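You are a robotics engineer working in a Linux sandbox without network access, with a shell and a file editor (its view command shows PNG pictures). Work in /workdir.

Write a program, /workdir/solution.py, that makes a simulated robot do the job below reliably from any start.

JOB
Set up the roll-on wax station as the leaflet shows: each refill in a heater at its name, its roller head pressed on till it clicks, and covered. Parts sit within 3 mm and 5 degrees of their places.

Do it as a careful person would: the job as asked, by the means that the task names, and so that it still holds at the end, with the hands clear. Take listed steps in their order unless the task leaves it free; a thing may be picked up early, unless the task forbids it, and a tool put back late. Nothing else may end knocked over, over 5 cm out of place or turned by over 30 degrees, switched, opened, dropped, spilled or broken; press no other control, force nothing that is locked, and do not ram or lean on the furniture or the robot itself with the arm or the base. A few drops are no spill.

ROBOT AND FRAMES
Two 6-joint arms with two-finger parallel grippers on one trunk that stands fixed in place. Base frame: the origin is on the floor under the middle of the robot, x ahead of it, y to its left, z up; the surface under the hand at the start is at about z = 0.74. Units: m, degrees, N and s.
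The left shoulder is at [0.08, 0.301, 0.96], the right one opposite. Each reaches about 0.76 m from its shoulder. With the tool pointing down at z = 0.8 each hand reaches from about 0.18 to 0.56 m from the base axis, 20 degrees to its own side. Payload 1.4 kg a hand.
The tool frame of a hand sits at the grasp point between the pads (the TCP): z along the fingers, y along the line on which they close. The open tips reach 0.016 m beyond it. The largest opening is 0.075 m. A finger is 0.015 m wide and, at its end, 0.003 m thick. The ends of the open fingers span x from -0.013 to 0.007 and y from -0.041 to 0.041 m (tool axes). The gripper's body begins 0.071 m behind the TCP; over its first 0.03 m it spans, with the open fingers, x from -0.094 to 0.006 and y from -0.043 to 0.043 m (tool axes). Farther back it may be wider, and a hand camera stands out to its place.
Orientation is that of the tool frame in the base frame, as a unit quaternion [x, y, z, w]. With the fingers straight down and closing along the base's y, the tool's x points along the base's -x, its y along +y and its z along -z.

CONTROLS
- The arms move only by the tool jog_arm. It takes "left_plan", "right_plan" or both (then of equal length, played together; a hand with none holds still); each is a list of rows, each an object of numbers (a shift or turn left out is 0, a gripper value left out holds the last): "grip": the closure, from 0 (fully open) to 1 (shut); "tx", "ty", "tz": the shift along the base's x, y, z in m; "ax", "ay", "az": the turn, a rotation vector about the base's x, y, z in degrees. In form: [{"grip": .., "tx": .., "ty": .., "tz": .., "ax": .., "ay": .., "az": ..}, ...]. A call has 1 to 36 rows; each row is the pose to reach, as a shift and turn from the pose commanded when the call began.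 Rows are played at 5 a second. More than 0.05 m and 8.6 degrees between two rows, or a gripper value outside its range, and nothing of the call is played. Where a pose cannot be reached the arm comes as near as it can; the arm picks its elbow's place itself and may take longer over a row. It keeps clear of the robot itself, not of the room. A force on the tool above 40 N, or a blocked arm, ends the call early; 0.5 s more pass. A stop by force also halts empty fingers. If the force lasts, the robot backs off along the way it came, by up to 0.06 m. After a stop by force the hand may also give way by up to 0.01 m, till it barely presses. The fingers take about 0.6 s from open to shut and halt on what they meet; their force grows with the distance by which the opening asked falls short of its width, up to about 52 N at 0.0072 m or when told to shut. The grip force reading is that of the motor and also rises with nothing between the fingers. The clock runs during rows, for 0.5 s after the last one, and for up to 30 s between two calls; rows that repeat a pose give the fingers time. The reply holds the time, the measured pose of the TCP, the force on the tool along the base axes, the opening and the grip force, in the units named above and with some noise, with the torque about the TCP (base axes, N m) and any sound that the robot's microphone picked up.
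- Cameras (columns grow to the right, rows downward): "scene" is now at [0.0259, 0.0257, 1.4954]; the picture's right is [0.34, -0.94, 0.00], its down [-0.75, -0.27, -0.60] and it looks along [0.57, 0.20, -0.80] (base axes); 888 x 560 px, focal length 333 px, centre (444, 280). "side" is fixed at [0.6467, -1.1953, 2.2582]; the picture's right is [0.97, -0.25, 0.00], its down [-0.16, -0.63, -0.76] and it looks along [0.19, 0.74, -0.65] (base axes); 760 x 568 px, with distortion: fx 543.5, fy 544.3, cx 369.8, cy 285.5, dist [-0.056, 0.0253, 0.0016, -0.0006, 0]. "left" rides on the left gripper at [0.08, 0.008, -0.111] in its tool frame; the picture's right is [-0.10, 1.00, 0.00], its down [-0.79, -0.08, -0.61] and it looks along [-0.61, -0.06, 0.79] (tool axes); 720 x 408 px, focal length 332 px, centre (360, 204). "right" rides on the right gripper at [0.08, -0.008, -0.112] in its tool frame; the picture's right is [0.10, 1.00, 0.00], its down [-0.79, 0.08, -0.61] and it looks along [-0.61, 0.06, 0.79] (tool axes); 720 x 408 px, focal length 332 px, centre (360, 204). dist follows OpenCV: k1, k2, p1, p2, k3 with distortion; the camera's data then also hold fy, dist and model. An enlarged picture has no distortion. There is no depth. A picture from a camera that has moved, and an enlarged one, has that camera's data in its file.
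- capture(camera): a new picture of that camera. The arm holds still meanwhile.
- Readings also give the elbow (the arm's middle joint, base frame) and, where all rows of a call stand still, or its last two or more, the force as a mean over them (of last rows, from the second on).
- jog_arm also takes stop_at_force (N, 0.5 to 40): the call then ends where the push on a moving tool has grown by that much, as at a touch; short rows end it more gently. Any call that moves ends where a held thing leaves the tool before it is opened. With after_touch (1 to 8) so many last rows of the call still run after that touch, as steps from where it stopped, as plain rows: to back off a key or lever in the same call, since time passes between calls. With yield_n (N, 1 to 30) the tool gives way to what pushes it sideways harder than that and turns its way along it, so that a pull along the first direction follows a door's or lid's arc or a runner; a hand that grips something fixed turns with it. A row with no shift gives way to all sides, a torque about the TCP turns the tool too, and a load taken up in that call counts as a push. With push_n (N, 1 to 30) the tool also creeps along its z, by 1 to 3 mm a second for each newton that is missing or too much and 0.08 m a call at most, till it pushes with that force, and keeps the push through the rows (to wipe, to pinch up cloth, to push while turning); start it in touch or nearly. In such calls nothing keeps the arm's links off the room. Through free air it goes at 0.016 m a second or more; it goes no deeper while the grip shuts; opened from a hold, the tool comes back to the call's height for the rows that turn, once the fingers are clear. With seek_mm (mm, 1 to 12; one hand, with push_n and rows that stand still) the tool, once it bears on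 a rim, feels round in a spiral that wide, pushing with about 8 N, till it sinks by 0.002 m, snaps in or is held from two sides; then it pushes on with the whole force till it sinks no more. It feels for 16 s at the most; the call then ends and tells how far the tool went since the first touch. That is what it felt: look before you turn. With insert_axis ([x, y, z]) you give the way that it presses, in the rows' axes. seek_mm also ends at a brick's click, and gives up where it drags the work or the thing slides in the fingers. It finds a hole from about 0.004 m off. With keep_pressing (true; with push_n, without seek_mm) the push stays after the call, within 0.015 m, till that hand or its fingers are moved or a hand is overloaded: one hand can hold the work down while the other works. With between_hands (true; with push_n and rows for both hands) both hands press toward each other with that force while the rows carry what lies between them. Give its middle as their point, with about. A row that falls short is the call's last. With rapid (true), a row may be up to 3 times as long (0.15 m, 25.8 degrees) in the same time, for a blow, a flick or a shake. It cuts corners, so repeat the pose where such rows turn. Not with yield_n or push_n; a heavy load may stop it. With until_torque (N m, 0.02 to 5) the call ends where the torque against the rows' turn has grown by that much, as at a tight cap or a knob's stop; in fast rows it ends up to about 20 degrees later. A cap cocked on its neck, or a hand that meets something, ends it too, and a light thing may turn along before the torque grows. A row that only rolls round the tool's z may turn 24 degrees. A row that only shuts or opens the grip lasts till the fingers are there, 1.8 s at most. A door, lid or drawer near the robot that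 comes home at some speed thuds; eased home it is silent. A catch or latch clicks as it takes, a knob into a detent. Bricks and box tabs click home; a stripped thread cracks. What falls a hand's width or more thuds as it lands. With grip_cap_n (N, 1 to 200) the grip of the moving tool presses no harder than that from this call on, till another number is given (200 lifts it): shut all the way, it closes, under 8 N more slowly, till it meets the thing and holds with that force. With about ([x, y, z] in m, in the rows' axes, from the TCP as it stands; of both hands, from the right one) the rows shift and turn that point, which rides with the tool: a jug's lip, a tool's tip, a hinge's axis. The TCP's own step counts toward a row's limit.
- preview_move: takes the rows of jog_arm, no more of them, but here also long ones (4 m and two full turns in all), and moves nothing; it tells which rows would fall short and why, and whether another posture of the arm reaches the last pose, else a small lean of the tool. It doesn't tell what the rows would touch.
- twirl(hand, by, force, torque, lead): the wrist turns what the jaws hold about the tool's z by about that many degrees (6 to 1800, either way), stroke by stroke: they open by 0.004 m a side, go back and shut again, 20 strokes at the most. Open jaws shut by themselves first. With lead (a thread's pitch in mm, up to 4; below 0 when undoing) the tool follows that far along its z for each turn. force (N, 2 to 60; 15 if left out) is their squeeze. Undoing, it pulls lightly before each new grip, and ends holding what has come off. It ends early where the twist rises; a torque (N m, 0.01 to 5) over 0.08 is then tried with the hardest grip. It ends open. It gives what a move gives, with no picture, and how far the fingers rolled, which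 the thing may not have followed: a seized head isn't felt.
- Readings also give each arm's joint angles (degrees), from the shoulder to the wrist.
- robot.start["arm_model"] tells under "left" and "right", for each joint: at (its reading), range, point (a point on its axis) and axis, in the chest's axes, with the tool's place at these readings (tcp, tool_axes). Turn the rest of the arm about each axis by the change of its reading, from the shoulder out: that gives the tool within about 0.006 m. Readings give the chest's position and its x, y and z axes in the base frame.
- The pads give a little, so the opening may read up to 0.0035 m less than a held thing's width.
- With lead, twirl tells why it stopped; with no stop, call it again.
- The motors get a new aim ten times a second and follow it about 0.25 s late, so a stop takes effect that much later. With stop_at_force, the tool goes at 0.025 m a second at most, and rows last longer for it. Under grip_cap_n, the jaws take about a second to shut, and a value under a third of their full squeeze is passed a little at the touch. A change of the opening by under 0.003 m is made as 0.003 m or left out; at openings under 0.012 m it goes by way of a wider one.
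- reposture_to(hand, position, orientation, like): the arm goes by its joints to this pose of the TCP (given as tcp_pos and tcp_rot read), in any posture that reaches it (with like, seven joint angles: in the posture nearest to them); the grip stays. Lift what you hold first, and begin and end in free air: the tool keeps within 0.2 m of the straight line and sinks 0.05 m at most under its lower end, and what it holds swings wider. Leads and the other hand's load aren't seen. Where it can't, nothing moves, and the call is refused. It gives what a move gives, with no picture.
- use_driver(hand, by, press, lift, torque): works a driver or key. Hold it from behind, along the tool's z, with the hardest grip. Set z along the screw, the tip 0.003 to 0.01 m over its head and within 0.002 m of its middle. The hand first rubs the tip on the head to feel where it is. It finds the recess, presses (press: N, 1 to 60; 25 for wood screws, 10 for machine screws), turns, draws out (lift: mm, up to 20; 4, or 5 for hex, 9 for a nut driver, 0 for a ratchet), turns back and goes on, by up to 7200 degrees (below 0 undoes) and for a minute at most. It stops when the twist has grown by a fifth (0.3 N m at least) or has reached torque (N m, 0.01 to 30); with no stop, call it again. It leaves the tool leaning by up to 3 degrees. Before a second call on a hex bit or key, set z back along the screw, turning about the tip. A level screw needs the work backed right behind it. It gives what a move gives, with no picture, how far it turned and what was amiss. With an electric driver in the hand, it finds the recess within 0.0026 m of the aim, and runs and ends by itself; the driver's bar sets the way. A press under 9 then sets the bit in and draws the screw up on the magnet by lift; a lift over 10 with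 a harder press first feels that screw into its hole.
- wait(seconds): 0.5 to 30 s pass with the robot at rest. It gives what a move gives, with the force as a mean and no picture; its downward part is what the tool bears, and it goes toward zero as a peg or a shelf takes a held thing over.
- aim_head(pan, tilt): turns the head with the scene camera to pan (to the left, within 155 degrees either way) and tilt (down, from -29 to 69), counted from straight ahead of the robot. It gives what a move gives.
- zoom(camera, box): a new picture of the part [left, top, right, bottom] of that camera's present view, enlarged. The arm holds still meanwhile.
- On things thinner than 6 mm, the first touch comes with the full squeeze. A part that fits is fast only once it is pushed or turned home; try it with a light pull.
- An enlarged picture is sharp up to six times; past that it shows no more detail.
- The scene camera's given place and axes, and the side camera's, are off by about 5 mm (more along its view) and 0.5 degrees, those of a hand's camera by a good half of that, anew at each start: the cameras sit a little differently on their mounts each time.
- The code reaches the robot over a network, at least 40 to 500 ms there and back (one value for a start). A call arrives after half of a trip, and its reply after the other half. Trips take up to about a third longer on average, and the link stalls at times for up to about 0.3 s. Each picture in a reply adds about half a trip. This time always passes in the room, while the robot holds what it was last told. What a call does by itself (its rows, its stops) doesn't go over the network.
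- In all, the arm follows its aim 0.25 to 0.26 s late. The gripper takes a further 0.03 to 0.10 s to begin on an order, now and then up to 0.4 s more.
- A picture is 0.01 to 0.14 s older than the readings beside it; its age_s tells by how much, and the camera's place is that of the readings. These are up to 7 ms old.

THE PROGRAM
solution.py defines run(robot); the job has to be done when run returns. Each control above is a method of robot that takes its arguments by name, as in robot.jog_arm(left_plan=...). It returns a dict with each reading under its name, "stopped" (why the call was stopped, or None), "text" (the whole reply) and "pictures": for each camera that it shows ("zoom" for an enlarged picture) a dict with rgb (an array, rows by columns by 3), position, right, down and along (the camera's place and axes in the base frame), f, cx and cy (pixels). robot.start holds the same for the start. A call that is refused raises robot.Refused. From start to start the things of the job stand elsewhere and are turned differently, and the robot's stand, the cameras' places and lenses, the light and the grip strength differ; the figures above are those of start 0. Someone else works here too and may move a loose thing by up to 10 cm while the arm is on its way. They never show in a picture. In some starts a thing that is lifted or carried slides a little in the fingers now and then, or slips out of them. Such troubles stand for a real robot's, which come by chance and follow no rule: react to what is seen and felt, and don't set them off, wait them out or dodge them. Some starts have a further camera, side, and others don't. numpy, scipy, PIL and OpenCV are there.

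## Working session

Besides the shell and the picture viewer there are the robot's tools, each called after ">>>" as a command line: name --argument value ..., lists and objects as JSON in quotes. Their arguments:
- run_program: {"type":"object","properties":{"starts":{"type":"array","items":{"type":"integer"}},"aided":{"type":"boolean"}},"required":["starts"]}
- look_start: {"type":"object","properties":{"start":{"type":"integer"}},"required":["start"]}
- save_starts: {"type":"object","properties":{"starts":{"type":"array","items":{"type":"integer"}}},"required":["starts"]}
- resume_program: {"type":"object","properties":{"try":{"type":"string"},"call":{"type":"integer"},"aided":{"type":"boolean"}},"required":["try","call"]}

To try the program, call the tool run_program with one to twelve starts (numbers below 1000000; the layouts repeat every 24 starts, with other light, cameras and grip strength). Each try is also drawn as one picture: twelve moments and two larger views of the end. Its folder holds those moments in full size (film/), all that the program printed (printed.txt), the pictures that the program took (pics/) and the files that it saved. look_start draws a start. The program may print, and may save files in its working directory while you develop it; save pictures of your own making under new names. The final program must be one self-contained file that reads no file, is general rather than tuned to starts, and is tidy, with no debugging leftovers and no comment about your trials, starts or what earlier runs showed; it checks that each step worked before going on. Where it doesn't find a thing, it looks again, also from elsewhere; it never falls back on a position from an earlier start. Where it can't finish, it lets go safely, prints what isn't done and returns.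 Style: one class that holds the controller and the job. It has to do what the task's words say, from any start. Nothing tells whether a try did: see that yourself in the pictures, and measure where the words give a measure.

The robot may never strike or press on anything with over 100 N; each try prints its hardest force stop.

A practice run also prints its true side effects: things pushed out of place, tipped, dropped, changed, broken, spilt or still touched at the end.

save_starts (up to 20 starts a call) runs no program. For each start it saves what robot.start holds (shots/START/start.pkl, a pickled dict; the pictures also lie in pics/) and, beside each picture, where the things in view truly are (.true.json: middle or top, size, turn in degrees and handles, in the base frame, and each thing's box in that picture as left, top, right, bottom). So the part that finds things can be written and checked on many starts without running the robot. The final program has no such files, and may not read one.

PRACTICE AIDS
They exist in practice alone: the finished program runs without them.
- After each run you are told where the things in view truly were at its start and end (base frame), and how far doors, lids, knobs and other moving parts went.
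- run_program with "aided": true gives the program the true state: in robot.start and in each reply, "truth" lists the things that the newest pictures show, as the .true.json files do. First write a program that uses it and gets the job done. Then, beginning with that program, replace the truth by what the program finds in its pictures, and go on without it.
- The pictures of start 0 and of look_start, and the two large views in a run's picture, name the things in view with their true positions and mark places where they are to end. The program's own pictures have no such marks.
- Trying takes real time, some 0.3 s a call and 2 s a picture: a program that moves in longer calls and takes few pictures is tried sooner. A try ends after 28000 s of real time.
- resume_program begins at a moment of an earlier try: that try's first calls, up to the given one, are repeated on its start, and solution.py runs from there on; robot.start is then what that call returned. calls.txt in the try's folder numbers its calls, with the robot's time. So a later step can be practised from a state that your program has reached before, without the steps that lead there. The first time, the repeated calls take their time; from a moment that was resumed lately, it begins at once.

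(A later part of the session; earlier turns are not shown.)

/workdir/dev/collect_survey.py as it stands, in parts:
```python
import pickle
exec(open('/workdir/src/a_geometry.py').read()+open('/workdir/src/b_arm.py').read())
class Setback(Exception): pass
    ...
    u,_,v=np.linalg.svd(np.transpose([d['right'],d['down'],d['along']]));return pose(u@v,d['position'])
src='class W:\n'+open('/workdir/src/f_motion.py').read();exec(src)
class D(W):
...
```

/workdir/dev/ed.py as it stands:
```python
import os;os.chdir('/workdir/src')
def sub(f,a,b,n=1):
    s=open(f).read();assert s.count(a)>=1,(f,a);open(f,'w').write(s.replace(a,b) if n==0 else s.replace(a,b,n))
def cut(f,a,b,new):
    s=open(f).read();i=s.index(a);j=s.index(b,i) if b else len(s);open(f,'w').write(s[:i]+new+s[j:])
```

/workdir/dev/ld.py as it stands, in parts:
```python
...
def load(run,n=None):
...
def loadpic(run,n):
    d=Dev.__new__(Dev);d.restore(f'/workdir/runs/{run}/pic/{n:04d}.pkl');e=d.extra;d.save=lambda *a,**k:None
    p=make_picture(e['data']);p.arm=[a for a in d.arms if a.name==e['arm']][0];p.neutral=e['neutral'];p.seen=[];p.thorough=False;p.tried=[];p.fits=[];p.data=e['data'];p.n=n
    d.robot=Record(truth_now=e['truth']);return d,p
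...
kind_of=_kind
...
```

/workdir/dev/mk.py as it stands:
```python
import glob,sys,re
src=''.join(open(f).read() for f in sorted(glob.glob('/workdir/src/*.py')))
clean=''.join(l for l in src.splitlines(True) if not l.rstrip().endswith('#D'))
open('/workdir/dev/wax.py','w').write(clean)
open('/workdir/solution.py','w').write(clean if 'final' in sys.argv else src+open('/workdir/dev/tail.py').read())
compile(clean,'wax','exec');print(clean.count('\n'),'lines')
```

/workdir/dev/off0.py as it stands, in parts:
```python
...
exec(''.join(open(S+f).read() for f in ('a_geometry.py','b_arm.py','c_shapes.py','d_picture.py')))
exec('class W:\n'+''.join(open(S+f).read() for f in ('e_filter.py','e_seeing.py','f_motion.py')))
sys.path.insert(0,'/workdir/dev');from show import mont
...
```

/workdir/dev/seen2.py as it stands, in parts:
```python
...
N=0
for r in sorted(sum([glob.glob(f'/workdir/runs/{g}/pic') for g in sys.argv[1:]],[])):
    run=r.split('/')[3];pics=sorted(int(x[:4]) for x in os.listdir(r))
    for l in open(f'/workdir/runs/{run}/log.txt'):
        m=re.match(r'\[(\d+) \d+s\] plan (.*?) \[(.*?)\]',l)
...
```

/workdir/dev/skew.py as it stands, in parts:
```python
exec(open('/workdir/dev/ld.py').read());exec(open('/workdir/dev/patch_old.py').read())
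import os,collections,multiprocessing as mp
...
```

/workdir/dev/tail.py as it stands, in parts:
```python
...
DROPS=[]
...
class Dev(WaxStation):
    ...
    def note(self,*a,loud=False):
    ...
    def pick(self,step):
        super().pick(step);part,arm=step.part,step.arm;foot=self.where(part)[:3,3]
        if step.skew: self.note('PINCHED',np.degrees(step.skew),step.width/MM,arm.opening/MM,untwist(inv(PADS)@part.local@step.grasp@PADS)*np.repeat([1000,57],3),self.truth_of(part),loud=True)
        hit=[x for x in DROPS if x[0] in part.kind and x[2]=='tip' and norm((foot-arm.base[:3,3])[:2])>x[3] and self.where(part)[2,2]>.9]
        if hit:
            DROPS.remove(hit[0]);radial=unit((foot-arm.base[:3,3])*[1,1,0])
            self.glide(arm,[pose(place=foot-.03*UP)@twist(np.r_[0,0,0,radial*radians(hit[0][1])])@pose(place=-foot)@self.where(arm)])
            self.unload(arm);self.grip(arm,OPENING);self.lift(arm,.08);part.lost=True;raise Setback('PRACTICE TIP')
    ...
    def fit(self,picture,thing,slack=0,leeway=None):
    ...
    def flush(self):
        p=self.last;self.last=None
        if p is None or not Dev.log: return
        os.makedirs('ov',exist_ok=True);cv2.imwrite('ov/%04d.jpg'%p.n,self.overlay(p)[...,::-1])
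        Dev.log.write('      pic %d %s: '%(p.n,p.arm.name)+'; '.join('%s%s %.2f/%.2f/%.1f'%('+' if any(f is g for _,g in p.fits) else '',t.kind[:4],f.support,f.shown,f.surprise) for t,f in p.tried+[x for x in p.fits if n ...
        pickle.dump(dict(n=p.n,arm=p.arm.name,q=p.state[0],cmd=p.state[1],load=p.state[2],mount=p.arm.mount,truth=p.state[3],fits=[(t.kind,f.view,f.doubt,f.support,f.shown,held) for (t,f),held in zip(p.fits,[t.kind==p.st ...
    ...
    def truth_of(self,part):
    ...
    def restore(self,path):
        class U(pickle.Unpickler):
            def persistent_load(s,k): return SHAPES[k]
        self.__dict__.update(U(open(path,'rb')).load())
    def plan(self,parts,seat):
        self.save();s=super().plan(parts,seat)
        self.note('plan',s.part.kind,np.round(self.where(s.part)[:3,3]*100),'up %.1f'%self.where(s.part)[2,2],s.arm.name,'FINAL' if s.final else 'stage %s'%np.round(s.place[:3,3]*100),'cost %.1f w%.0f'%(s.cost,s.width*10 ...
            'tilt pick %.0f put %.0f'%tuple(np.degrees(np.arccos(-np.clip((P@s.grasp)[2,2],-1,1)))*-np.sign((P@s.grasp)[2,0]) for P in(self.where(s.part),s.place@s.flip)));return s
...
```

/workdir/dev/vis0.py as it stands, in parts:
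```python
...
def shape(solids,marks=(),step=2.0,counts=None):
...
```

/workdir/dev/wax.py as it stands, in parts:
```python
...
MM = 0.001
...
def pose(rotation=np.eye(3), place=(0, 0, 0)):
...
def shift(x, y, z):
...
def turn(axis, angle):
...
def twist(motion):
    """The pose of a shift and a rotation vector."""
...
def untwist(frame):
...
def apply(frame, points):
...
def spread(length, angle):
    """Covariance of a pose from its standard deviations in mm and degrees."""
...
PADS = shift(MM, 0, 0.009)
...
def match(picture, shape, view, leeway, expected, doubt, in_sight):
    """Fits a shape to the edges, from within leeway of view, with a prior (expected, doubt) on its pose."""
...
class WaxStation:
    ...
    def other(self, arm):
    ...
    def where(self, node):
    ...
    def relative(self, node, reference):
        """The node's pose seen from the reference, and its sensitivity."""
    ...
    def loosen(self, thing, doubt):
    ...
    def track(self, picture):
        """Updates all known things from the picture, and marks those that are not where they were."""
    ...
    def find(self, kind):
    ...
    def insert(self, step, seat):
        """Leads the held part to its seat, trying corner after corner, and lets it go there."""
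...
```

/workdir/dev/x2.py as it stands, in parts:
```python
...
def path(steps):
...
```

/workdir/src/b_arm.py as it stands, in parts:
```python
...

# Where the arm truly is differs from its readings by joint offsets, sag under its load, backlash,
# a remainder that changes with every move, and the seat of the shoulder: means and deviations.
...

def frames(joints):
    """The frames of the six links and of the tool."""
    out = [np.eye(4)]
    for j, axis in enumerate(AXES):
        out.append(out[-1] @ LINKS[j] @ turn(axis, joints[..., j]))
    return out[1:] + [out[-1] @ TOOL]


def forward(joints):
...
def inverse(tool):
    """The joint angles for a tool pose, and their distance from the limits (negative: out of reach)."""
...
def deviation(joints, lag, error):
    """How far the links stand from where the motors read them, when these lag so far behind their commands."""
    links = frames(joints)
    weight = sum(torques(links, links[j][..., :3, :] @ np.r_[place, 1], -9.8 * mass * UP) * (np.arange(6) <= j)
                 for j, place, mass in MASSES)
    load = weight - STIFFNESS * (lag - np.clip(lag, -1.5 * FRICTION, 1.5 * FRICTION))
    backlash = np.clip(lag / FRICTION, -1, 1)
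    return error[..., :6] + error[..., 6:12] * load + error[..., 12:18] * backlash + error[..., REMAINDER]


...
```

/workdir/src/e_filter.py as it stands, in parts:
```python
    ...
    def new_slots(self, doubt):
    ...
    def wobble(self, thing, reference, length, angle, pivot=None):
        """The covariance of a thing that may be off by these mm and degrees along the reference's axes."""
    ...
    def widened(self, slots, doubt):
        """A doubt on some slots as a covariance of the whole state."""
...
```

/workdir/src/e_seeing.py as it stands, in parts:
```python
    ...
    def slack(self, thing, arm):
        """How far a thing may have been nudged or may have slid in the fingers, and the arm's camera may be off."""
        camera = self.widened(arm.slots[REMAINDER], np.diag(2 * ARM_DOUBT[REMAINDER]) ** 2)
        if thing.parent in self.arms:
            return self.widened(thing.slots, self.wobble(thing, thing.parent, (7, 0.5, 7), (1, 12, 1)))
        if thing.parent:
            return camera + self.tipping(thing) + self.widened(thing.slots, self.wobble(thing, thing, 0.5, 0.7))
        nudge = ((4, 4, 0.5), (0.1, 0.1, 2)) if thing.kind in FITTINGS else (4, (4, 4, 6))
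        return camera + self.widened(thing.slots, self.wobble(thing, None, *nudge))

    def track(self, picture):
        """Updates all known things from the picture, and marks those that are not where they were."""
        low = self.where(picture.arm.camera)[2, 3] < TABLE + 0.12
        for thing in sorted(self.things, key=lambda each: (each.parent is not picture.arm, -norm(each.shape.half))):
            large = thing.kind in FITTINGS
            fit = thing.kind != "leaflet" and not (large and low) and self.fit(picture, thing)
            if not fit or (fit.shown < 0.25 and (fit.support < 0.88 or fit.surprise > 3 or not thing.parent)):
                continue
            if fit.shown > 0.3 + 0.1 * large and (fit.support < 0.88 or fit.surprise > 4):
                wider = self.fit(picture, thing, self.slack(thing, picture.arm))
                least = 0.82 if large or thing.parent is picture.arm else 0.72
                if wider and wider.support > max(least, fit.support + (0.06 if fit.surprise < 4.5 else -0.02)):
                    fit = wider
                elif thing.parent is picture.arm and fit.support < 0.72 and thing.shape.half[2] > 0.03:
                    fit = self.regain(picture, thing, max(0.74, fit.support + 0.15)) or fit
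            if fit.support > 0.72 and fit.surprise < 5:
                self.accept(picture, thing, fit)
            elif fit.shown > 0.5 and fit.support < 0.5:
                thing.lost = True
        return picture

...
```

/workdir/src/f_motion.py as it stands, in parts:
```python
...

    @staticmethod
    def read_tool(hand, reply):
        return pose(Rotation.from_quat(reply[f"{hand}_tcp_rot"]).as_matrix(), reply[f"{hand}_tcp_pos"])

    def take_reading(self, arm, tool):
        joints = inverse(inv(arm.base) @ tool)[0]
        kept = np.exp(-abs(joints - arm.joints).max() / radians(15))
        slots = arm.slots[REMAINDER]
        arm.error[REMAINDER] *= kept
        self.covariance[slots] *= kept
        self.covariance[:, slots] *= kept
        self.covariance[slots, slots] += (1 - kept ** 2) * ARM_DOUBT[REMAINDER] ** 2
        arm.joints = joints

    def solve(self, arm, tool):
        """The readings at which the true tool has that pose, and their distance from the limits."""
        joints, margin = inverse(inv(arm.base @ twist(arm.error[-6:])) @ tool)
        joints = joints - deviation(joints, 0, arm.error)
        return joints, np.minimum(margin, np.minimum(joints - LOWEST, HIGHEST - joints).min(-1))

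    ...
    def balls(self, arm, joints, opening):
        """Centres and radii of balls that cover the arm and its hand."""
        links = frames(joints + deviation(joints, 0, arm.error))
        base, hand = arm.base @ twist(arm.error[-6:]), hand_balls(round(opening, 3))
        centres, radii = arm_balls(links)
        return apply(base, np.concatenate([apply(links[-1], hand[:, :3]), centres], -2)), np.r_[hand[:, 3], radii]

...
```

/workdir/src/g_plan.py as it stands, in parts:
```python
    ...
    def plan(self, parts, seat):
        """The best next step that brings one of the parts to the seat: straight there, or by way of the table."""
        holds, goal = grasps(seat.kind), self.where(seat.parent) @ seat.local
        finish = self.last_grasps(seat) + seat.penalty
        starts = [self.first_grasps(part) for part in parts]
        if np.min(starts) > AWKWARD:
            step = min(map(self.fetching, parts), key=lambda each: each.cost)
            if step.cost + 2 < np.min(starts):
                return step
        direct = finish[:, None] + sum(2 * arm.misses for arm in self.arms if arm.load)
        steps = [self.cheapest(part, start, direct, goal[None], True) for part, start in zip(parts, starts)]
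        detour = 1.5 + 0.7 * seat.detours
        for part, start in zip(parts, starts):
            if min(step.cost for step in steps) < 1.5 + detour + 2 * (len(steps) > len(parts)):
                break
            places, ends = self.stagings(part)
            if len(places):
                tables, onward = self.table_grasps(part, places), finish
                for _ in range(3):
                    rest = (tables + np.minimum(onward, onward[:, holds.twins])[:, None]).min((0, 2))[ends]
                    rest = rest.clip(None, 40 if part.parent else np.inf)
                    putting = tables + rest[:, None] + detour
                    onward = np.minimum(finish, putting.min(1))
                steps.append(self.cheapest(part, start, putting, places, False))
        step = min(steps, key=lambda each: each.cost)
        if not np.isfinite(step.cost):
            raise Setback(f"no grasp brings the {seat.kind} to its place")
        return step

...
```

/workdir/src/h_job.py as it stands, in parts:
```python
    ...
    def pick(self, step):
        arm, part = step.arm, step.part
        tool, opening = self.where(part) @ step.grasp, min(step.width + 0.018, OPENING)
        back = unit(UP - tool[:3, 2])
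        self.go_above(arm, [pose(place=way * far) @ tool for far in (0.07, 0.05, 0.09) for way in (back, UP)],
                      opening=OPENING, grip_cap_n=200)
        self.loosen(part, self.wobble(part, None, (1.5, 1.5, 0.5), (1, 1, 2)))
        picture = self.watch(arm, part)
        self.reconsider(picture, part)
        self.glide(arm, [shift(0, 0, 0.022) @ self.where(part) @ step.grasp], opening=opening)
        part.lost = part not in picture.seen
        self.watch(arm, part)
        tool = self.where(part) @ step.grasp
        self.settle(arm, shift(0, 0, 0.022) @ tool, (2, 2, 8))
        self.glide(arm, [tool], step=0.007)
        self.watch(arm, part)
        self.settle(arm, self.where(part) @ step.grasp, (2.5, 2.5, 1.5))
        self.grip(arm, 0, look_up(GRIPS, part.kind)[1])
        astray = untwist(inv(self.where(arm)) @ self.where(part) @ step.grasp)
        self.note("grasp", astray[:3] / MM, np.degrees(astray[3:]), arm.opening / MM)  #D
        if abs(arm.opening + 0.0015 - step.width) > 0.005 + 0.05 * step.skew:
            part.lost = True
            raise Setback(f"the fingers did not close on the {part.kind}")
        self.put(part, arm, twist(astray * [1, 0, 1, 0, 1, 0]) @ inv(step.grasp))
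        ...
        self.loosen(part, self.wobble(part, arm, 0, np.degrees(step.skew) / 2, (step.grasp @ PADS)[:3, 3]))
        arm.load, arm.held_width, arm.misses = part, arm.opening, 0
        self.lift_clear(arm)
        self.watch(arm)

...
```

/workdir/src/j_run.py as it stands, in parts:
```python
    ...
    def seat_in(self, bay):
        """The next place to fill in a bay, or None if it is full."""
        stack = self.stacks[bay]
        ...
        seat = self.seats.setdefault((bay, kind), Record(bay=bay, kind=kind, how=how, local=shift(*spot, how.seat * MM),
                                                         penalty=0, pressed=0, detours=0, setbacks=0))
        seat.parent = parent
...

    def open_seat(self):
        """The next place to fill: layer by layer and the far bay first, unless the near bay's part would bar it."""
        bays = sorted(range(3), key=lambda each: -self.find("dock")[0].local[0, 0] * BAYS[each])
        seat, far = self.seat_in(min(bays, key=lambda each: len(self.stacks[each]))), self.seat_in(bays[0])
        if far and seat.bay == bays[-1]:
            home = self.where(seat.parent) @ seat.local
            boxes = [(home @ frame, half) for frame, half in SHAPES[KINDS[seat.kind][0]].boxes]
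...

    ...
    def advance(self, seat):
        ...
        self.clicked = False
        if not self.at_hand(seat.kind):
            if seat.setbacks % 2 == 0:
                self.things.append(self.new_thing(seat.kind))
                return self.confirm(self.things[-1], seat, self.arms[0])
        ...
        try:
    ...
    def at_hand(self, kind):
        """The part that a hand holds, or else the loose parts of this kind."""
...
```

```bash
cd /workdir; cat > /tmp/a.py <<'E'
exec(open('/workdir/dev/ld.py').read())
import os
for run,ns in (('033_start57',range(50,57)),('032_start33',range(60,70))):
  for n in ns:
    if not os.path.exists(f'/workdir/runs/{run}/pic/{n:04d}.pkl'): continue
    d,p=loadpic(run,n);part=d.arms[0].load;dock=d.find('dock')[0]
    v,s=d.relative(part,dock);sd=np.sqrt(np.diag(s@d.covariance@s.T))*np.repeat([1000,57],3)
    h0=part.local.copy();d.track(p);v1,_=d.relative(part,dock)
    T={kind_of(t['name']):t for t in d.extra['truth']}
    print(run,n,p.arm.name,'sd',sd,'rel',apply(v,part.shape.middle[None])[0]*1000,'->',apply(v1,part.shape.middle[None])[0]*1000,'hold',untwist(inv(PADS)@h0@inv(part.local)@PADS)*np.repeat([1000,57],3),d.truth_of(part))
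    print('     ',['%s %.2f/%.2f/%.1f'%(t.kind[:4],f.support,f.shown,f.surprise) for t,f in p.tried if t in(part,dock)][:5])
E
OMP_NUM_THREADS=1 python3 /tmp/a.py
```

```text
033_start57 51 left sd [2.1 1.6 1.8 1.  1.2 1. ] rel [  42.3 -238.2  105.3] -> [  42.  -238.5  106.2] hold [ 0.9 -0.1  1.3 -0.   0.1  0.5] T[0.457, 0.204, 0.844] y-94 t1
      ['slee 0.93/0.64/1.4', 'dock 0.95/0.65/2.6']
033_start57 53 left sd [2.  1.7 2.1 0.6 1.2 0.7] rel [-82.2   5.1 115.8] -> [-82.    5.2 115.8] hold [-0.2  0.   0.1 -0.2  0.1  0.2] T[0.604, -0.012, 0.851] y9 t2
      ['slee 0.87/0.67/1.0', 'slee 0.76/0.68/0.7']
033_start57 54 right sd [2.4 1.7 2.1 0.5 1.9 0.7] rel [-82.    5.2 115.8] -> [-65.7   3.9 114.1] hold [-12.   -0.2  10.    0.1  -0.3   0.2] T[0.604, -0.012, 0.851] y9 t2
      ['dock 0.90/0.36/3.0', 'slee 0.24/0.31/2.0', 'slee 0.79/0.34/2.4']
033_start57 56 left sd [1.9 1.6 1.1 0.6 0.7 0.6] rel [-84.   -4.1  97.3] -> [-98.8  -4.5  96.6] hold [11.9  0.  -9.7  0.1  0.2 -0. ] T[0.62, -0.003, 0.834] y9 t9
      ['slee 0.77/0.76/6.6', 'slee 0.91/0.70/2.1']
032_start33 60 left sd [2.1 1.7 1.8 1.  1.2 1. ] rel [  44.6 -237.6  102.2] -> [  45.1 -239.   102.2] hold [-0.6  0.   1.3 -0.3  0.3  0.1] T[0.455, 0.205, 0.84] y-94 t1
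      ['slee 0.92/0.60/1.6', 'dock 0.94/0.65/2.0']
032_start33 62 left sd [2.  1.5 2.1 0.6 1.2 0.8] rel [-83.6   6.3 116.2] -> [-78.4   9.2 112.7] hold [-1.   0.1  0.3  0.   0.1 -0. ] T[0.603, -0.013, 0.852] y9 t2
      ['slee 0.91/0.59/0.7']
032_start33 63 right sd [2.  0.9 0.9 0.5 1.9 0.7] rel [-78.4   9.2 112.7] -> [-78.4   9.2 112.8] hold [-0.  0.  0. -0. -0.  0.] T[0.603, -0.013, 0.852] y9 t2
      ['dock 0.92/0.36/1.7', 'slee 0.22/0.27/3.6']
032_start33 65 left sd [2.2 1.2 1.4 0.5 1.9 0.7] rel [-83.1  -2.6  94.9] -> [-82.9  -2.7  95.4] hold [ 0.1 -0.   0.5  0.2 -0.   0. ] T[0.608, -0.002, 0.833] y9 t9
      ['slee 0.94/0.60/1.3']
032_start33 66 right sd [2.4 1.2 1.4 0.5 2.3 0.6] rel [-82.9  -2.7  95.4] -> [-68.4  -3.6  96.4] hold [-10.4  -0.4   9.8   0.7  -0.7   0.1] T[0.608, -0.002, 0.833] y9 t9
      ['dock 0.91/0.42/1.5', 'slee 0.26/0.30/1.1', 'slee 0.84/0.31/2.4']
[69 197s] regain sleeve 0.85 0.88 0.68 [13.6 -0.1 -0.6 -0.2 -0.5 -0.1] T[0.63, 0.002, 0.829] y10 t2
032_start33 69 left sd [1.8 1.4 1.4 0.6 0.7 0.7] rel [-93.9  -0.4  88.8] -> [-106.9   -0.8   90.1] hold [ 9.9 -0.1 -8.8 -0.1  0.6  0.2] T[0.63, 0.002, 0.829] y10 t2
      ['slee 0.70/0.72/3.9', 'slee 0.77/0.59/1.9', 'slee 0.42/0.82/3.0', 'slee 0.51/0.71/2.4', 'slee 0.54/0.67/4.2']
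```

```bash
cd /workdir; cat > dev/hover.py <<'E'
exec(open('/workdir/dev/ld.py').read())
import os,re,multiprocessing as mp
def job(run):
    out=[]
    for l in open(f'/workdir/runs/{run}/log.txt'):
        m=re.match(r'\[(\d+) \d+s\] +hover',l)
        if not m: continue
        n=int(m[1])
        try: d,p=loadpic(run,n)
        except Exception: continue
        arm=d.other(p.arm);part=arm.load;dock=d.find('dock')[0]
        tr=d.extra['truth'];D=[t for t in tr if kind_of(t['name'])=='dock'];P=[t for t in tr if kind_of(t['name'])==part.kind]
        if not D or not P: continue
        def err():
            c=apply(d.where(part),part.shape.middle[None])[0]-apply(d.where(dock),dock.shape.middle[None])[0]
            return min([(c-np.subtract(t['centre'],D[0]['centre']))*1000 for t in P],key=norm)
        e0=err();d.note=lambda *a,**k:0;d.loosen(part,0*spread(1,1));h=part.local.copy();d.track(p);e1=err()
        out.append((run,n,part.kind,arm.name,e0,e1,np.degrees(arm.joints),norm((inv(PADS)@h@inv(part.local)@PADS)[:3,3])*1000))
    return out
runs=[r.split('/')[3] for g in sys.argv[1:] for r in sorted(glob.glob(f'/workdir/runs/{g}/pic'))]
R=sum(mp.Pool(2).map(job,runs,1),[]);pickle.dump(R,open('/tmp/hover.pkl','wb'))
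print(len(R),np.percentile([norm(r[4]) for r in R],[50,80,95]),np.percentile([norm(r[5]) for r in R],[50,80,95]))
for r in R:
    if (norm(r[4])>7 or norm(r[5])>7 or r[7]>4) and norm(r[4])<60: print(r[0],r[1],r[2][:6],r[3][0],r[4].round(),r[5].round(),'q',r[6].round(),'hold %.0f'%r[7])
E
OMP_NUM_THREADS=1 timeout 570 python3 dev/hover.py '029*' '030*' '032*' '033*'
```

```text
216 [1.9 3.1 7.6] [1.5 2.2 3.7]
029_start1 78 sleeve l [ 1. -1.  9.] [-1. -0.  1.] q [-41.  64. -55. -39.  20.  37.] hold 8
029_start24 74 sleeve l [-6.  2.  6.] [ 2.  1. -0.] q [-29.  65. -57. -31.  11.  18.] hold 11
029_start24 100 sleeve l [-4.  2.  3.] [1. 1. 0.] q [-30.  58. -53. -13.   5.  21.] hold 5
029_start24 185 aloe r l [-3.  1.  7.] [-1. -0.  2.] q [-30.  55. -59. -27.  13.  16.] hold 4
029_start26 74 sleeve l [-4. -2. 12.] [-0.  2. -0.] q [-22.  62. -54. -10.  11.  67.] hold 10
030_start50 70 sleeve l [-8. -3.  6.] [-2.  1.  1.] q [-22.  64. -58.  -7.  12.  67.] hold 8
030_start53 108 sleeve l [ 3. -4. 24.] [ 3. -4. 24.] q [-46.  60. -54. -42.  -8. -11.] hold 0
030_start53 225 honey  r [-1. -1. -4.] [ 1. -0. -0.] q [ 22.  41. -33. -60.   6.   4.] hold 5
030_start56 80 sleeve l [-24.  -4.  39.] [-24.  -4.  39.] q [-41.  64. -56. -30.  24.  47.] hold 0
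032_start33 63 sleeve l [12. -5.  1.] [12. -6.  1.] q [-36.  67. -56. -51.  29.  36.] hold 0
032_start33 252 aloe r r [ 0. -1.  7.] [ 1. -2.  1.] q [ 28.  44. -48.  -5.  28.  72.] hold 7
032_start50 56 sleeve l [-2. -3.  7.] [-1. -1.  2.] q [-22.  61. -52. -10.  12.  67.] hold 1
032_start53 92 sleeve l [ 2. -3.  4.] [0. 0. 1.] q [-37.  66. -63. -42. -14. -17.] hold 4
032_start56 94 sleeve r [7. 2. 1.] [  6. -11.  -4.] q [ 33.  63. -57. -12.   4.  62.] hold 14
033_start25 553 cover l [ 1. -1. -5.] [-0. -2. -0.] q [-46.  51. -53. -21.  19.  44.] hold 5
033_start57 54 sleeve l [14. -3.  5.] [-3. -4.  3.] q [-36.  68. -60. -49.  29.  35.] hold 16
033_start57 103 sleeve l [ 7. -2.  3.] [-2. -2.  2.] q [-38.  61. -52. -54.  33.  34.] hold 10
033_start57 620 cover l [ 8. -1.  2.] [ 4. -1.  1.] q [-42.  58. -63. -27.  31.  45.] hold 2
```

```bash
cd /workdir; cat dev/patch_old.py; cd src; python3 - <<'E'
exec(open('../dev/ed.py').read())
cut('b_arm.py','# Where the arm truly is','\n\ndef frames','''# Where the arm truly is differs from its readings by joint offsets, sag under its load, backlash, a remainder in
# the joints and a drift of the hand that both fade as it moves on, and the seat of the shoulder: means and deviations.
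ARM_ERROR = np.r_[np.zeros(6), radians([0, 0.03, 0, 0.5, 0.5, 0]), radians([-0.17, 0, 0, -0.03, -0.03, -0.08]),
                  np.zeros(15)]
ARM_DOUBT = np.r_[radians([0.8, 0.8, 0.8, 2.8, 2.2, 2.2]), radians([0, 0.025, 0.08, 0.35, 0.35, 0]),
                  radians([0.06, 0.05, 0.04, 0.06, 0.06, 0.05]), radians([0.06, 0.06, 0.09, 0.14, 0.14, 0.14]),
                  np.full(3, 0.3 * MM), 0.012, 0.005, 0.005, radians([0.3, 0.8, 0.3])]
REMAINDER, DRIFT = slice(18, 27), slice(24, 27)
FADING = radians(np.repeat([15, 50], [6, 3]))
''')
sub('b_arm.py','error[..., 12:18] * backlash + error[..., REMAINDER]','error[..., 12:18] * backlash + error[..., 18:24]')
sub('e_filter.py','''    @staticmethod
    def true_tool(arm, joints, lag=0, error=None):
        error = arm.error if error is None else error
        return arm.base @ twist(error[..., -6:]) @ forward(joints + deviation(joints, lag, error))
''','''    @staticmethod
    def shoulder(arm, error):
        return arm.base @ twist(error[..., -6:]) @ pose(place=error[..., DRIFT])

    def true_tool(self, arm, joints, lag=0, error=None):
        error = arm.error if error is None else error
        return self.shoulder(arm, error) @ forward(joints + deviation(joints, lag, error))
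''')
sub('f_motion.py','inverse(inv(arm.base @ twist(arm.error[-6:])) @ tool)','inverse(inv(self.shoulder(arm, arm.error)) @ tool)')
sub('f_motion.py','base, hand = arm.base @ twist(arm.error[-6:]), hand_balls','base, hand = self.shoulder(arm, arm.error), hand_balls')
sub('f_motion.py','.max() / radians(15))','.max() / FADING)')
sub('f_motion.py','self.covariance[slots] *= kept\n','self.covariance[slots] *= kept[:, None]\n')
sub('e_seeing.py','''        if thing.parent in self.arms:
            return self.widened(thing.slots, self.wobble(thing, thing.parent, (7, 0.5, 7), (1, 12, 1)))
''','''        if thing.parent is arm:
            return self.widened(thing.slots, self.wobble(thing, arm, (7, 0.5, 7), (1, 12, 1)))
        if thing.parent in self.arms:
            return (self.widened(thing.slots, self.wobble(thing, thing.parent, (2, 0.5, 2), (1, 8, 1)))
                    + self.widened(thing.parent.slots[DRIFT], np.eye(3) * 0.006 ** 2))
''')
sub('e_seeing.py','''"""How far a thing may have been nudged or may have slid in the fingers, and the arm's camera may be off."""''','''"""How far a thing may have been nudged or may have slid in the fingers, and the arms may be off."""''')
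sub('h_job.py','arm.load, arm.held_width, arm.misses = part, arm.opening, 0','arm.load, arm.held_width, arm.misses = part, arm.opening - 0.03 * step.skew, 0')
E
grep -n "error\[-6\|error\[\.\.\., -6" *.py; cd ..; python3 dev/mk.py; python3 - <<'E'
s=open('/workdir/dev/tail.py').read()
s=s.replace("        self.__dict__.update(U(open(path,'rb')).load())\n","""        self.__dict__.update(U(open(path,'rb')).load())
        for a in self.arms:
            if len(a.error)==30: a.error=np.insert(a.error,24,[0,0,0]);a.slots=np.insert(a.slots,24,self.new_slots(np.eye(3)*9e-8))
""")
open('/workdir/dev/tail.py','w').write(s)
s=open('/workdir/dev/hover.py').read()
s=s.replace("[:3,3])*1000))\n","[:3,3])*1000,['%.2f/%.2f'%(f.support,f.shown) for t,f in p.tried if t is part]))\n").replace("'q',r[6].round(),'hold %.0f'%r[7]","'hold %.0f'%r[7],r[8]")
open('/workdir/dev/hover.py','w').write(s)
E
python3 dev/mk.py;OMP_NUM_THREADS=1 timeout 570 python3 dev/hover.py '029*' '030*' '032*' '033*'
```

```text
def patch(d):
    if not hasattr(d,'clicked'): d.clicked=False
    for s in d.seats.values():
        if not hasattr(s,'pressed'): s.pressed=0
        if np.ndim(s.penalty) and s.penalty.shape[-1] not in (1,len(grasps(s.kind).tools)): s.penalty=0
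    for t in d.things:
        if np.ndim(t.penalty) and t.kind not in FITTINGS and t.penalty.shape[-1] not in (1,len(grasps(t.kind).tools)): t.penalty=np.zeros((2,1))
    for a in d.arms:
        side=a.side
        a.rest=inverse(shift(0.24, 0.14 * side, 0.08) @ turn(2, radians(-27 * side)) @ turn(1, radians(-45)) @ DOWN)[0]
    return d
_patch0=patch
def patch(d):
    _patch0(d)
    if not hasattr(d,'cover_axis'): d.cover_axis=UP
    for a in d.arms:
        if not hasattr(a,'adrift'): a.adrift=False;a.angles=None
    return d
_patch1=patch
def patch(d):
    _patch1(d)
    d.seats={}
    for bay,st in enumerate(d.stacks):
        for t in st:
            if not hasattr(t,'home'): t.home=shift(*((BAYS[bay]*MM,6*MM) if t.kind=='sleeve' else (0,0)),look_up(FITS,t.parent.kind).seat*MM)@turn(2,np.pi*(t.local[0,0]<0))
    return d

_patch2=patch
def patch(d):
    _patch2(d)
    for a in d.arms:
        if not hasattr(a,'misses'): a.misses=0
    return d
e_filter.py:18:        return arm.base @ twist(error[..., -6:]) @ pose(place=error[..., DRIFT])
1959 lines
1959 lines
216 [1.9 3.1 7.6] [1.5 2.3 3.9]
029_start1 78 sleeve l [ 1. -1.  9.] [-1. -1.  1.] hold 1 ['0.57/0.32', '0.88/0.36']
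029_start24 74 sleeve l [-6.  2.  6.] [-6.  2.  6.] hold 0 ['0.18/0.32', '0.68/0.43']
029_start24 185 aloe r l [-3.  1.  7.] [-1. -1.  2.] hold 3 ['0.96/0.71']
029_start26 74 sleeve l [-4. -2. 12.] [-2. -2.  1.] hold 1 ['0.60/0.62', '0.85/0.61']
030_start50 70 sleeve l [-8. -3.  6.] [-2. -1.  1.] hold 1 ['0.88/0.56', '0.87/0.55']
030_start53 108 sleeve l [ 3. -4. 24.] [ 3. -4. 24.] hold 0 ['0.51/0.74', '0.52/0.75']
030_start53 225 honey  r [-1. -1. -4.] [ 4. -4. -0.] hold 5 ['0.89/0.80', '0.91/0.81']
030_start56 80 sleeve l [-24.  -4.  39.] [-24.  -4.  39.] hold 0 ['0.36/0.44', '0.41/0.41']
032_start33 63 sleeve l [12. -5.  1.] [12. -6.  1.] hold 0 ['0.22/0.27']
032_start50 56 sleeve l [-2. -3.  7.] [-1. -2.  2.] hold 1 ['0.85/0.59', '0.85/0.59']
032_start56 94 sleeve r [7. 2. 1.] [ 1. -1.  0.] hold 0 ['0.96/0.34', '0.94/0.34']
033_start57 54 sleeve l [14. -3.  5.] [1. 0. 1.] hold 1 ['0.24/0.31', '0.80/0.34']
033_start57 103 sleeve l [ 7. -2.  3.] [1. 1. 1.] hold 2 ['0.77/0.66', '0.77/0.66']
033_start57 620 cover l [ 8. -1.  2.] [ 5. -0.  1.] hold 1 ['0.79/0.62', '0.78/0.62']
```

```bash
cd /workdir/src; python3 - <<'E'
exec(open('../dev/ed.py').read())
sub('e_seeing.py','if fit.shown > 0.3 + 0.1 * large and (fit.support','if fit.shown > (0.25 if thing.parent in self.arms else 0.3 + 0.1 * large) and (fit.support')
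sub('j_run.py','penalty=0, pressed=0, detours=0, setbacks=0))','penalty=0, pressed=0, detours=0, setbacks=0, delay=0))')
sub('j_run.py','''        """The next place to fill: layer by layer and the far bay first, unless the near bay's part would bar it."""
''','''        """The next place to fill: layer by layer and the far bay first, unless the near bay's part would bar it.

        A place whose part cannot be had for now lets the others go first.
        """
''')
sub('j_run.py','''        seat, far = self.seat_in(min(bays, key=lambda each: len(self.stacks[each]))), self.seat_in(bays[0])
        if far and seat.bay == bays[-1]:
''','''        far, _, near = seats = [self.seat_in(bay) for bay in bays]
        seat = min(filter(None, seats), key=lambda each: len(self.stacks[each.bay]) + each.delay, default=None)
        if far and not far.delay and seat is near:
''')
sub('j_run.py','''            if not self.at_hand(seat.kind):
                raise''','''            if not self.at_hand(seat.kind):
                seat.delay += 1
                raise''')
sub('g_plan.py','''        if not np.isfinite(step.cost):
''','''        if not np.isfinite(step.cost):
            seat.delay += 0.5
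''')
E
cd ..; python3 - <<'E'
s=open('/workdir/dev/tail.py').read()
s=s.replace("        hit=[x for x in DROPS if x[0] in part.kind and x[2]=='tip'","""        for x in [x for x in DROPS if x[0] in part.kind and x[2]=='dock' and step.final][:1]:
            DROPS.remove(x);dock=self.find('dock')[0];dock.local=shift(*x[1][:2],0)@dock.local@turn(2,radians(x[1][2]));self.note('PRACTICE DOCK SHIFT',x,loud=True)
        hit=[x for x in DROPS if x[0] in part.kind and x[2]=='tip'""")
open('/workdir/dev/tail.py','w').write(s)
E
cat > dev/drops.py <<'E'
{48:[('sleeve',(-.03,.06,10),'dock'),('medium',(.03,-.05,-15),'dock')],
 52:[('rose',(.02,-.08,20),'dock'),('cover',(-.02,.02,5),'dock')],
 82:[('refill',35,'tip',.55)]}
E
python3 dev/mk.py
```

```text
1965 lines
```

>>> run_program --starts '[48,52,82,81,49]' --aided true

```text
start 48: the program ran to its end; ended at 1639 s after 667 calls; force stops 0; side effects: none; picture: runs/034_start48/film.png
truly, at the start (base frame, m): wax heater dock middle [0.486, 0.042, 0.759], turned -8.0 degrees; heater sleeve middle [0.493, 0.363, 0.798], turned -71.0 degrees; honey wax refill middle [0.501, -0.137, 0.807], turned -88.0 degrees; roller cover middle [0.362, 0.498, 0.76], turned -136.0 degrees; heater sleeve middle [0.39, 0.268, 0.798], turned -162.0 degrees; rose wax refill middle [0.547, -0.212, 0.807], turned -93.0 degrees; roller cover middle [0.36, 0.444, 0.76], turned 39.0 degrees; heater sleeve middle [0.581, 0.348, 0.798], turned 172.0 degrees; aloe wax refill middle [0.491, -0.288, 0.807], turned -84.0 degrees; roller cover middle [0.413, 0.35, 0.76], turned -91.0 degrees; wide roller head middle [0.343, -0.241, 0.751], turned 76.0 degrees; medium roller head middle [0.395, -0.14, 0.759], turned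 75.0 degrees; narrow roller head middle [0.451, -0.196, 0.759], turned 83.0 degrees; right wax station board middle [0.492, -0.209, 0.748], turned -93.0 degrees; left wax station board middle [0.475, 0.403, 0.744], turned -80.0 degrees
truly, at the end (base frame, m): wax heater dock middle [0.486, 0.042, 0.759], turned -8.0 degrees; heater sleeve middle [0.487, 0.048, 0.804], turned -7.0 degrees; honey wax refill middle [0.403, 0.059, 0.825], turned -8.0 degrees; roller cover middle [0.403, 0.059, 0.902], turned -7.0 degrees; heater sleeve middle [0.403, 0.06, 0.804], turned -8.0 degrees; rose wax refill middle [0.487, 0.047, 0.825], turned -7.0 degrees; roller cover middle [0.487, 0.046, 0.902], turned 173.0 degrees; heater sleeve middle [0.571, 0.037, 0.804], turned 172.0 degrees; aloe wax refill middle [0.571, 0.037, 0.825], turned -8.0 degrees; roller cover middle [0.57, 0.036, 0.902], turned 172.0 degrees; wide roller head middle [0.403, 0.059, 0.893], turned 172.0 degrees; medium roller head middle [0.487, 0.047, 0.893], turned 173.0 degrees; narrow roller head middle [0.571, 0.037, 0.893], turned 172.0 degrees; left wax station board middle [0.475, 0.403, 0.744], turned -80.0 degrees; right wax station board middle [0.492, -0.209, 0.748], turned -93.0 degrees
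[61 182s] PRACTICE DOCK SHIFT ('sleeve', (-0.03, 0.06, 10), 'dock')
[85 225s] SETBACK the sleeve does not sit in its place
[361 765s] PRACTICE DOCK SHIFT ('medium', (0.03, -0.05, -15), 'dock')
[361 765s] TROUBLE the left arm finds no free way
[361 765s] SETBACK the left arm finds no free way
[621 1536s] TROUBLE the cover does not go in
[621 1536s] SETBACK the cover does not go in
[667 1639s] end [4, 4, 4] cpu 530.0

start 52: the program ran to its end; ended at 2192 s after 884 calls; force stops 0; side effects: none; picture: runs/034_start52/film.png
truly, at the start (base frame, m): wax heater dock middle [0.499, -0.119, 0.759], turned -178.0 degrees; heater sleeve middle [0.625, 0.107, 0.757], turned -82.0 degrees; honey wax refill middle [0.537, -0.275, 0.807], turned -90.0 degrees; roller cover middle [0.377, 0.262, 0.76], turned -77.0 degrees; heater sleeve middle [0.546, 0.199, 0.798], turned -153.0 degrees; rose wax refill middle [0.537, -0.36, 0.807], turned -90.0 degrees; roller cover middle [0.449, 0.169, 0.76], turned 70.0 degrees; heater sleeve middle [0.47, 0.283, 0.798], turned 1.0 degrees; aloe wax refill middle [0.484, -0.411, 0.807], turned 157.0 degrees; roller cover middle [0.358, 0.131, 0.76], turned -44.0 degrees; wide roller head middle [0.377, -0.472, 0.759], turned 21.0 degrees; medium roller head middle [0.457, -0.287, 0.759], turned -11.0 degrees; narrow roller head middle [0.33, -0.283, 0.751], turned -122.0 degrees; left wax station board middle [0.447, 0.195, 0.744], turned -94.0 degrees; right wax station board middle [0.482, -0.36, 0.748], turned -90.0 degrees
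truly, at the end (base frame, m): wax heater dock middle [0.499, -0.119, 0.759], turned -178.0 degrees; heater sleeve middle [0.414, -0.127, 0.804], turned -178.0 degrees; honey wax refill middle [0.583, -0.121, 0.825], turned -178.0 degrees; roller cover middle [0.414, -0.126, 0.902], turned -178.0 degrees; heater sleeve middle [0.584, -0.122, 0.804], turned -178.0 degrees; rose wax refill middle [0.5, -0.125, 0.825], turned -179.0 degrees; roller cover middle [0.583, -0.122, 0.902], turned 3.0 degrees; heater sleeve middle [0.499, -0.125, 0.804], turned 1.0 degrees; aloe wax refill middle [0.415, -0.127, 0.825], turned -178.0 degrees; roller cover middle [0.5, -0.124, 0.902], turned -178.0 degrees; wide roller head middle [0.583, -0.121, 0.893], turned 2.0 degrees; medium roller head middle [0.5, -0.125, 0.893], turned 2.0 degrees; narrow roller head middle [0.415, -0.127, 0.893], turned -178.0 degrees; right wax station board middle [0.482, -0.36, 0.748], turned -90.0 degrees; left wax station board middle [0.448, 0.196, 0.744], turned -94.0 degrees
[142 573s] SETBACK the sleeve is not where it was
[214 709s] PRACTICE DOCK SHIFT ('rose', (0.02, -0.08, 20), 'dock')
[219 719s] TROUBLE the sleeve is not where it was
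[219 719s] SETBACK the sleeve is not where it was
[247 794s] SETBACK the dock is not to be seen
[275 876s] SETBACK the dock is not to be seen
[303 954s] SETBACK the dock is not to be seen
[332 1030s] SETBACK the dock is not to be seen
[353 1106s] STOP stopped in row 4 (right hand): the held thing left the tool; the commanded pose is now the measured one
[353 1106s] SETBACK the rose refill has slipped from the fingers
[638 1664s] STOP stopped in row 5 (right hand): the held thing left the tool; the commanded pose is now the measured one
[638 1664s] PRESS TROUBLE the right arm was stopped in row 5 (right hand): the held thing left the tool; the commanded pose is now the measured one
[655 1692s] PRACTICE DOCK SHIFT ('cover', (-0.02, 0.02, 5), 'dock')
[657 1699s] TROUBLE the wide head is not where it was
[657 1699s] SETBACK the wide head is not where it was
[687 1769s] SETBACK the dock is not to be seen
[715 1839s] SETBACK the dock is not to be seen
[743 1906s] SETBACK the dock is not to be seen
[751 1926s] STOP stopped in row 14 (right hand): the held thing left the tool; the commanded pose is now the measured one
[751 1926s] SETBACK the cover has slipped from the fingers
[780 1991s] SETBACK the dock is not to be seen
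[884 2192s] end [4, 4, 4] cpu 699.8

start 82: the program ran to its end; ended at 1530 s after 797 calls; force stops 0; side effects: none; picture: runs/034_start82/film.png
truly, at the start (base frame, m): wax heater dock middle [0.486, -0.137, 0.759], turned 17.0 degrees; heater sleeve middle [0.63, 0.266, 0.798], turned 156.0 degrees; honey wax refill middle [0.553, -0.337, 0.807], turned 141.0 degrees; roller cover middle [0.488, 0.305, 0.757], turned 132.0 degrees; heater sleeve middle [0.623, 0.201, 0.798], turned 162.0 degrees; rose wax refill middle [0.606, -0.408, 0.807], turned -87.0 degrees; roller cover middle [0.504, 0.187, 0.76], turned -2.0 degrees; heater sleeve middle [0.49, 0.117, 0.798], turned -136.0 degrees; aloe wax refill middle [0.565, -0.435, 0.807], turned 88.0 degrees; roller cover middle [0.409, 0.106, 0.757], turned 44.0 degrees; wide roller head middle [0.426, -0.481, 0.756], turned -138.0 degrees; medium roller head middle [0.496, -0.329, 0.763], turned -87.0 degrees; narrow roller head middle [0.395, -0.405, 0.751], turned 105.0 degrees; right wax station board middle [0.551, -0.411, 0.748], turned -87.0 degrees
truly, at the end (base frame, m): wax heater dock middle [0.485, -0.136, 0.759], turned 17.0 degrees; heater sleeve middle [0.484, -0.129, 0.804], turned -163.0 degrees; honey wax refill middle [0.401, -0.154, 0.825], turned -164.0 degrees; roller cover middle [0.401, -0.154, 0.902], turned 16.0 degrees; heater sleeve middle [0.402, -0.154, 0.804], turned -164.0 degrees; rose wax refill middle [0.485, -0.129, 0.825], turned -163.0 degrees; roller cover middle [0.485, -0.129, 0.903], turned 17.0 degrees; heater sleeve middle [0.565, -0.105, 0.804], turned -164.0 degrees; aloe wax refill middle [0.564, -0.106, 0.825], turned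 16.0 degrees; roller cover middle [0.565, -0.106, 0.902], turned 16.0 degrees; wide roller head middle [0.401, -0.154, 0.893], turned -164.0 degrees; medium roller head middle [0.485, -0.129, 0.894], turned -163.0 degrees; narrow roller head middle [0.564, -0.106, 0.893], turned -164.0 degrees; right wax station board middle [0.551, -0.411, 0.748], turned -87.0 degrees
truly, parts that move: nail bar stool seat turns from 0 (shut) to 360 (open) degrees: 0 at the start, 0 to 0 on the way, 0 at the end
[99 277s] SETBACK the sleeve has slid in the fingers
[271 573s] SETBACK the rose refill does not sit in its place
[304 658s] SETBACK PRACTICE TIP
[323 688s] PINCHED 16.0 60.0 49.2 [ 5.6  0.   2.5  0.   0.6 -0. ] T[0.656, -0.457, 0.792] y-144 t89
[617 1207s] TROUBLE the cover does not go in
[617 1207s] SETBACK the cover does not go in
[679 1319s] TROUBLE the cover does not go in
[679 1319s] SETBACK the cover does not go in
[797 1530s] end [4, 4, 4] cpu 403.6

start 81: the program ran to its end; ended at 1275 s after 638 calls; force stops 0; side effects: none; picture: runs/034_start81/film.png
truly, at the start (base frame, m): wax heater dock middle [0.536, -0.023, 0.759], turned -171.0 degrees; heater sleeve middle [0.603, 0.405, 0.798], turned -87.0 degrees; honey wax refill middle [0.605, -0.179, 0.807], turned -94.0 degrees; roller cover middle [0.469, 0.456, 0.758], turned -147.0 degrees; heater sleeve middle [0.548, 0.323, 0.798], turned -68.0 degrees; rose wax refill middle [0.555, -0.254, 0.807], turned -6.0 degrees; roller cover middle [0.461, 0.358, 0.76], turned 5.0 degrees; heater sleeve middle [0.456, 0.204, 0.798], turned -94.0 degrees; aloe wax refill middle [0.623, -0.369, 0.807], turned 83.0 degrees; roller cover middle [0.538, 0.244, 0.76], turned -10.0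 degrees; wide roller head middle [0.458, -0.346, 0.759], turned -161.0 degrees; medium roller head middle [0.437, -0.181, 0.759], turned -74.0 degrees; narrow roller head middle [0.396, -0.277, 0.751], turned 109.0 degrees; right wax station board middle [0.544, -0.26, 0.748], turned -94.0 degrees; left wax station board middle [0.553, 0.317, 0.744], turned -87.0 degrees
truly, at the end (base frame, m): wax heater dock middle [0.536, -0.022, 0.759], turned -171.0 degrees; heater sleeve middle [0.454, -0.042, 0.804], turned -171.0 degrees; honey wax refill middle [0.622, -0.015, 0.825], turned 9.0 degrees; roller cover middle [0.453, -0.04, 0.902], turned -171.0 degrees; heater sleeve middle [0.538, -0.028, 0.804], turned 9.0 degrees; rose wax refill middle [0.538, -0.027, 0.825], turned 9.0 degrees; roller cover middle [0.622, -0.015, 0.902], turned 8.0 degrees; heater sleeve middle [0.621, -0.015, 0.804], turned 9.0 degrees; aloe wax refill middle [0.454, -0.041, 0.825], turned -171.0 degrees; roller cover middle [0.538, -0.027, 0.902], turned 8.0 degrees; wide roller head middle [0.622, -0.015, 0.893], turned -171.0 degrees; medium roller head middle [0.538, -0.027, 0.893], turned -171.0 degrees; narrow roller head middle [0.454, -0.041, 0.893], turned 9.0 degrees; left wax station board middle [0.553, 0.317, 0.744], turned -87.0 degrees; right wax station board middle [0.544, -0.26, 0.748], turned -94.0 degrees
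truly, parts that move: nail bar stool seat turns from 0 (shut) to 360 (open) degrees: 0 at the start, 0 to 0 on the way, 0 at the end
[190 399s] TROUBLE the sleeve does not go in
[190 399s] SETBACK the sleeve does not go in
[355 715s] SETBACK the wide head is not where it was
[638 1275s] end [4, 4, 4] cpu 289.4

start 49: the program ran to its end; ended at 2276 s after 970 calls; force stops 0; side effects: none; picture: runs/034_start49/film.png
truly, at the start (base frame, m): wax heater dock middle [0.543, -0.067, 0.759], turned -1.0 degrees; heater sleeve middle [0.465, 0.336, 0.798], turned -57.0 degrees; honey wax refill middle [0.573, -0.293, 0.807], turned -77.0 degrees; roller cover middle [0.407, 0.356, 0.757], turned 77.0 degrees; heater sleeve middle [0.51, 0.22, 0.798], turned 14.0 degrees; rose wax refill middle [0.549, -0.369, 0.807], turned 121.0 degrees; roller cover middle [0.418, 0.238, 0.76], turned 80.0 degrees; heater sleeve middle [0.691, 0.293, 0.769], turned 101.0 degrees; aloe wax refill middle [0.553, -0.456, 0.807], turned -101.0 degrees; roller cover middle [0.415, 0.117, 0.76], turned -29.0 degrees; wide roller head middle [0.442, -0.473, 0.759], turned 30.0 degrees; medium roller head middle [0.455, -0.328, 0.759], turned 51.0 degrees; narrow roller head middle [0.403, -0.41, 0.753], turned -38.0 degrees; left wax station board middle [0.516, 0.211, 0.744], turned -89.0 degrees; right wax station board middle [0.539, -0.388, 0.748], turned -77.0 degrees
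truly, at the end (base frame, m): 
truly, parts that move: nail bar stool seat turns from 0 (shut) to 360 (open) degrees: 0 at the start, 0 to 0 on the way, 0 at the end
[622 1586s] TROUBLE the cover does not go in
[622 1586s] SETBACK the cover does not go in
[641 1633s] STOP stopped in row 5 (right hand): the held thing left the tool; the commanded pose is now the measured one
[641 1633s] SETBACK the cover has slipped from the fingers
[695 1738s] TROUBLE the cover does not go in
[695 1738s] SETBACK the cover does not go in
[758 1859s] TROUBLE the cover does not go in
[758 1859s] SETBACK the cover does not go in
[817 1979s] TROUBLE the cover does not go in
[817 1979s] SETBACK the cover does not go in
[860 2053s] TROUBLE the cover does not go in
[860 2053s] SETBACK the cover does not go in
[920 2175s] TROUBLE the cover does not go in
[920 2175s] SETBACK the cover does not go in
[958 2245s] TROUBLE the cover does not go in
[958 2245s] SETBACK the cover does not go in
Stopped, since the cover does not go in.
Not done at the honey bay: cover.
Not done at the rose bay: cover.
[970 2276s] end [3, 3, 4] cpu 849.6
```

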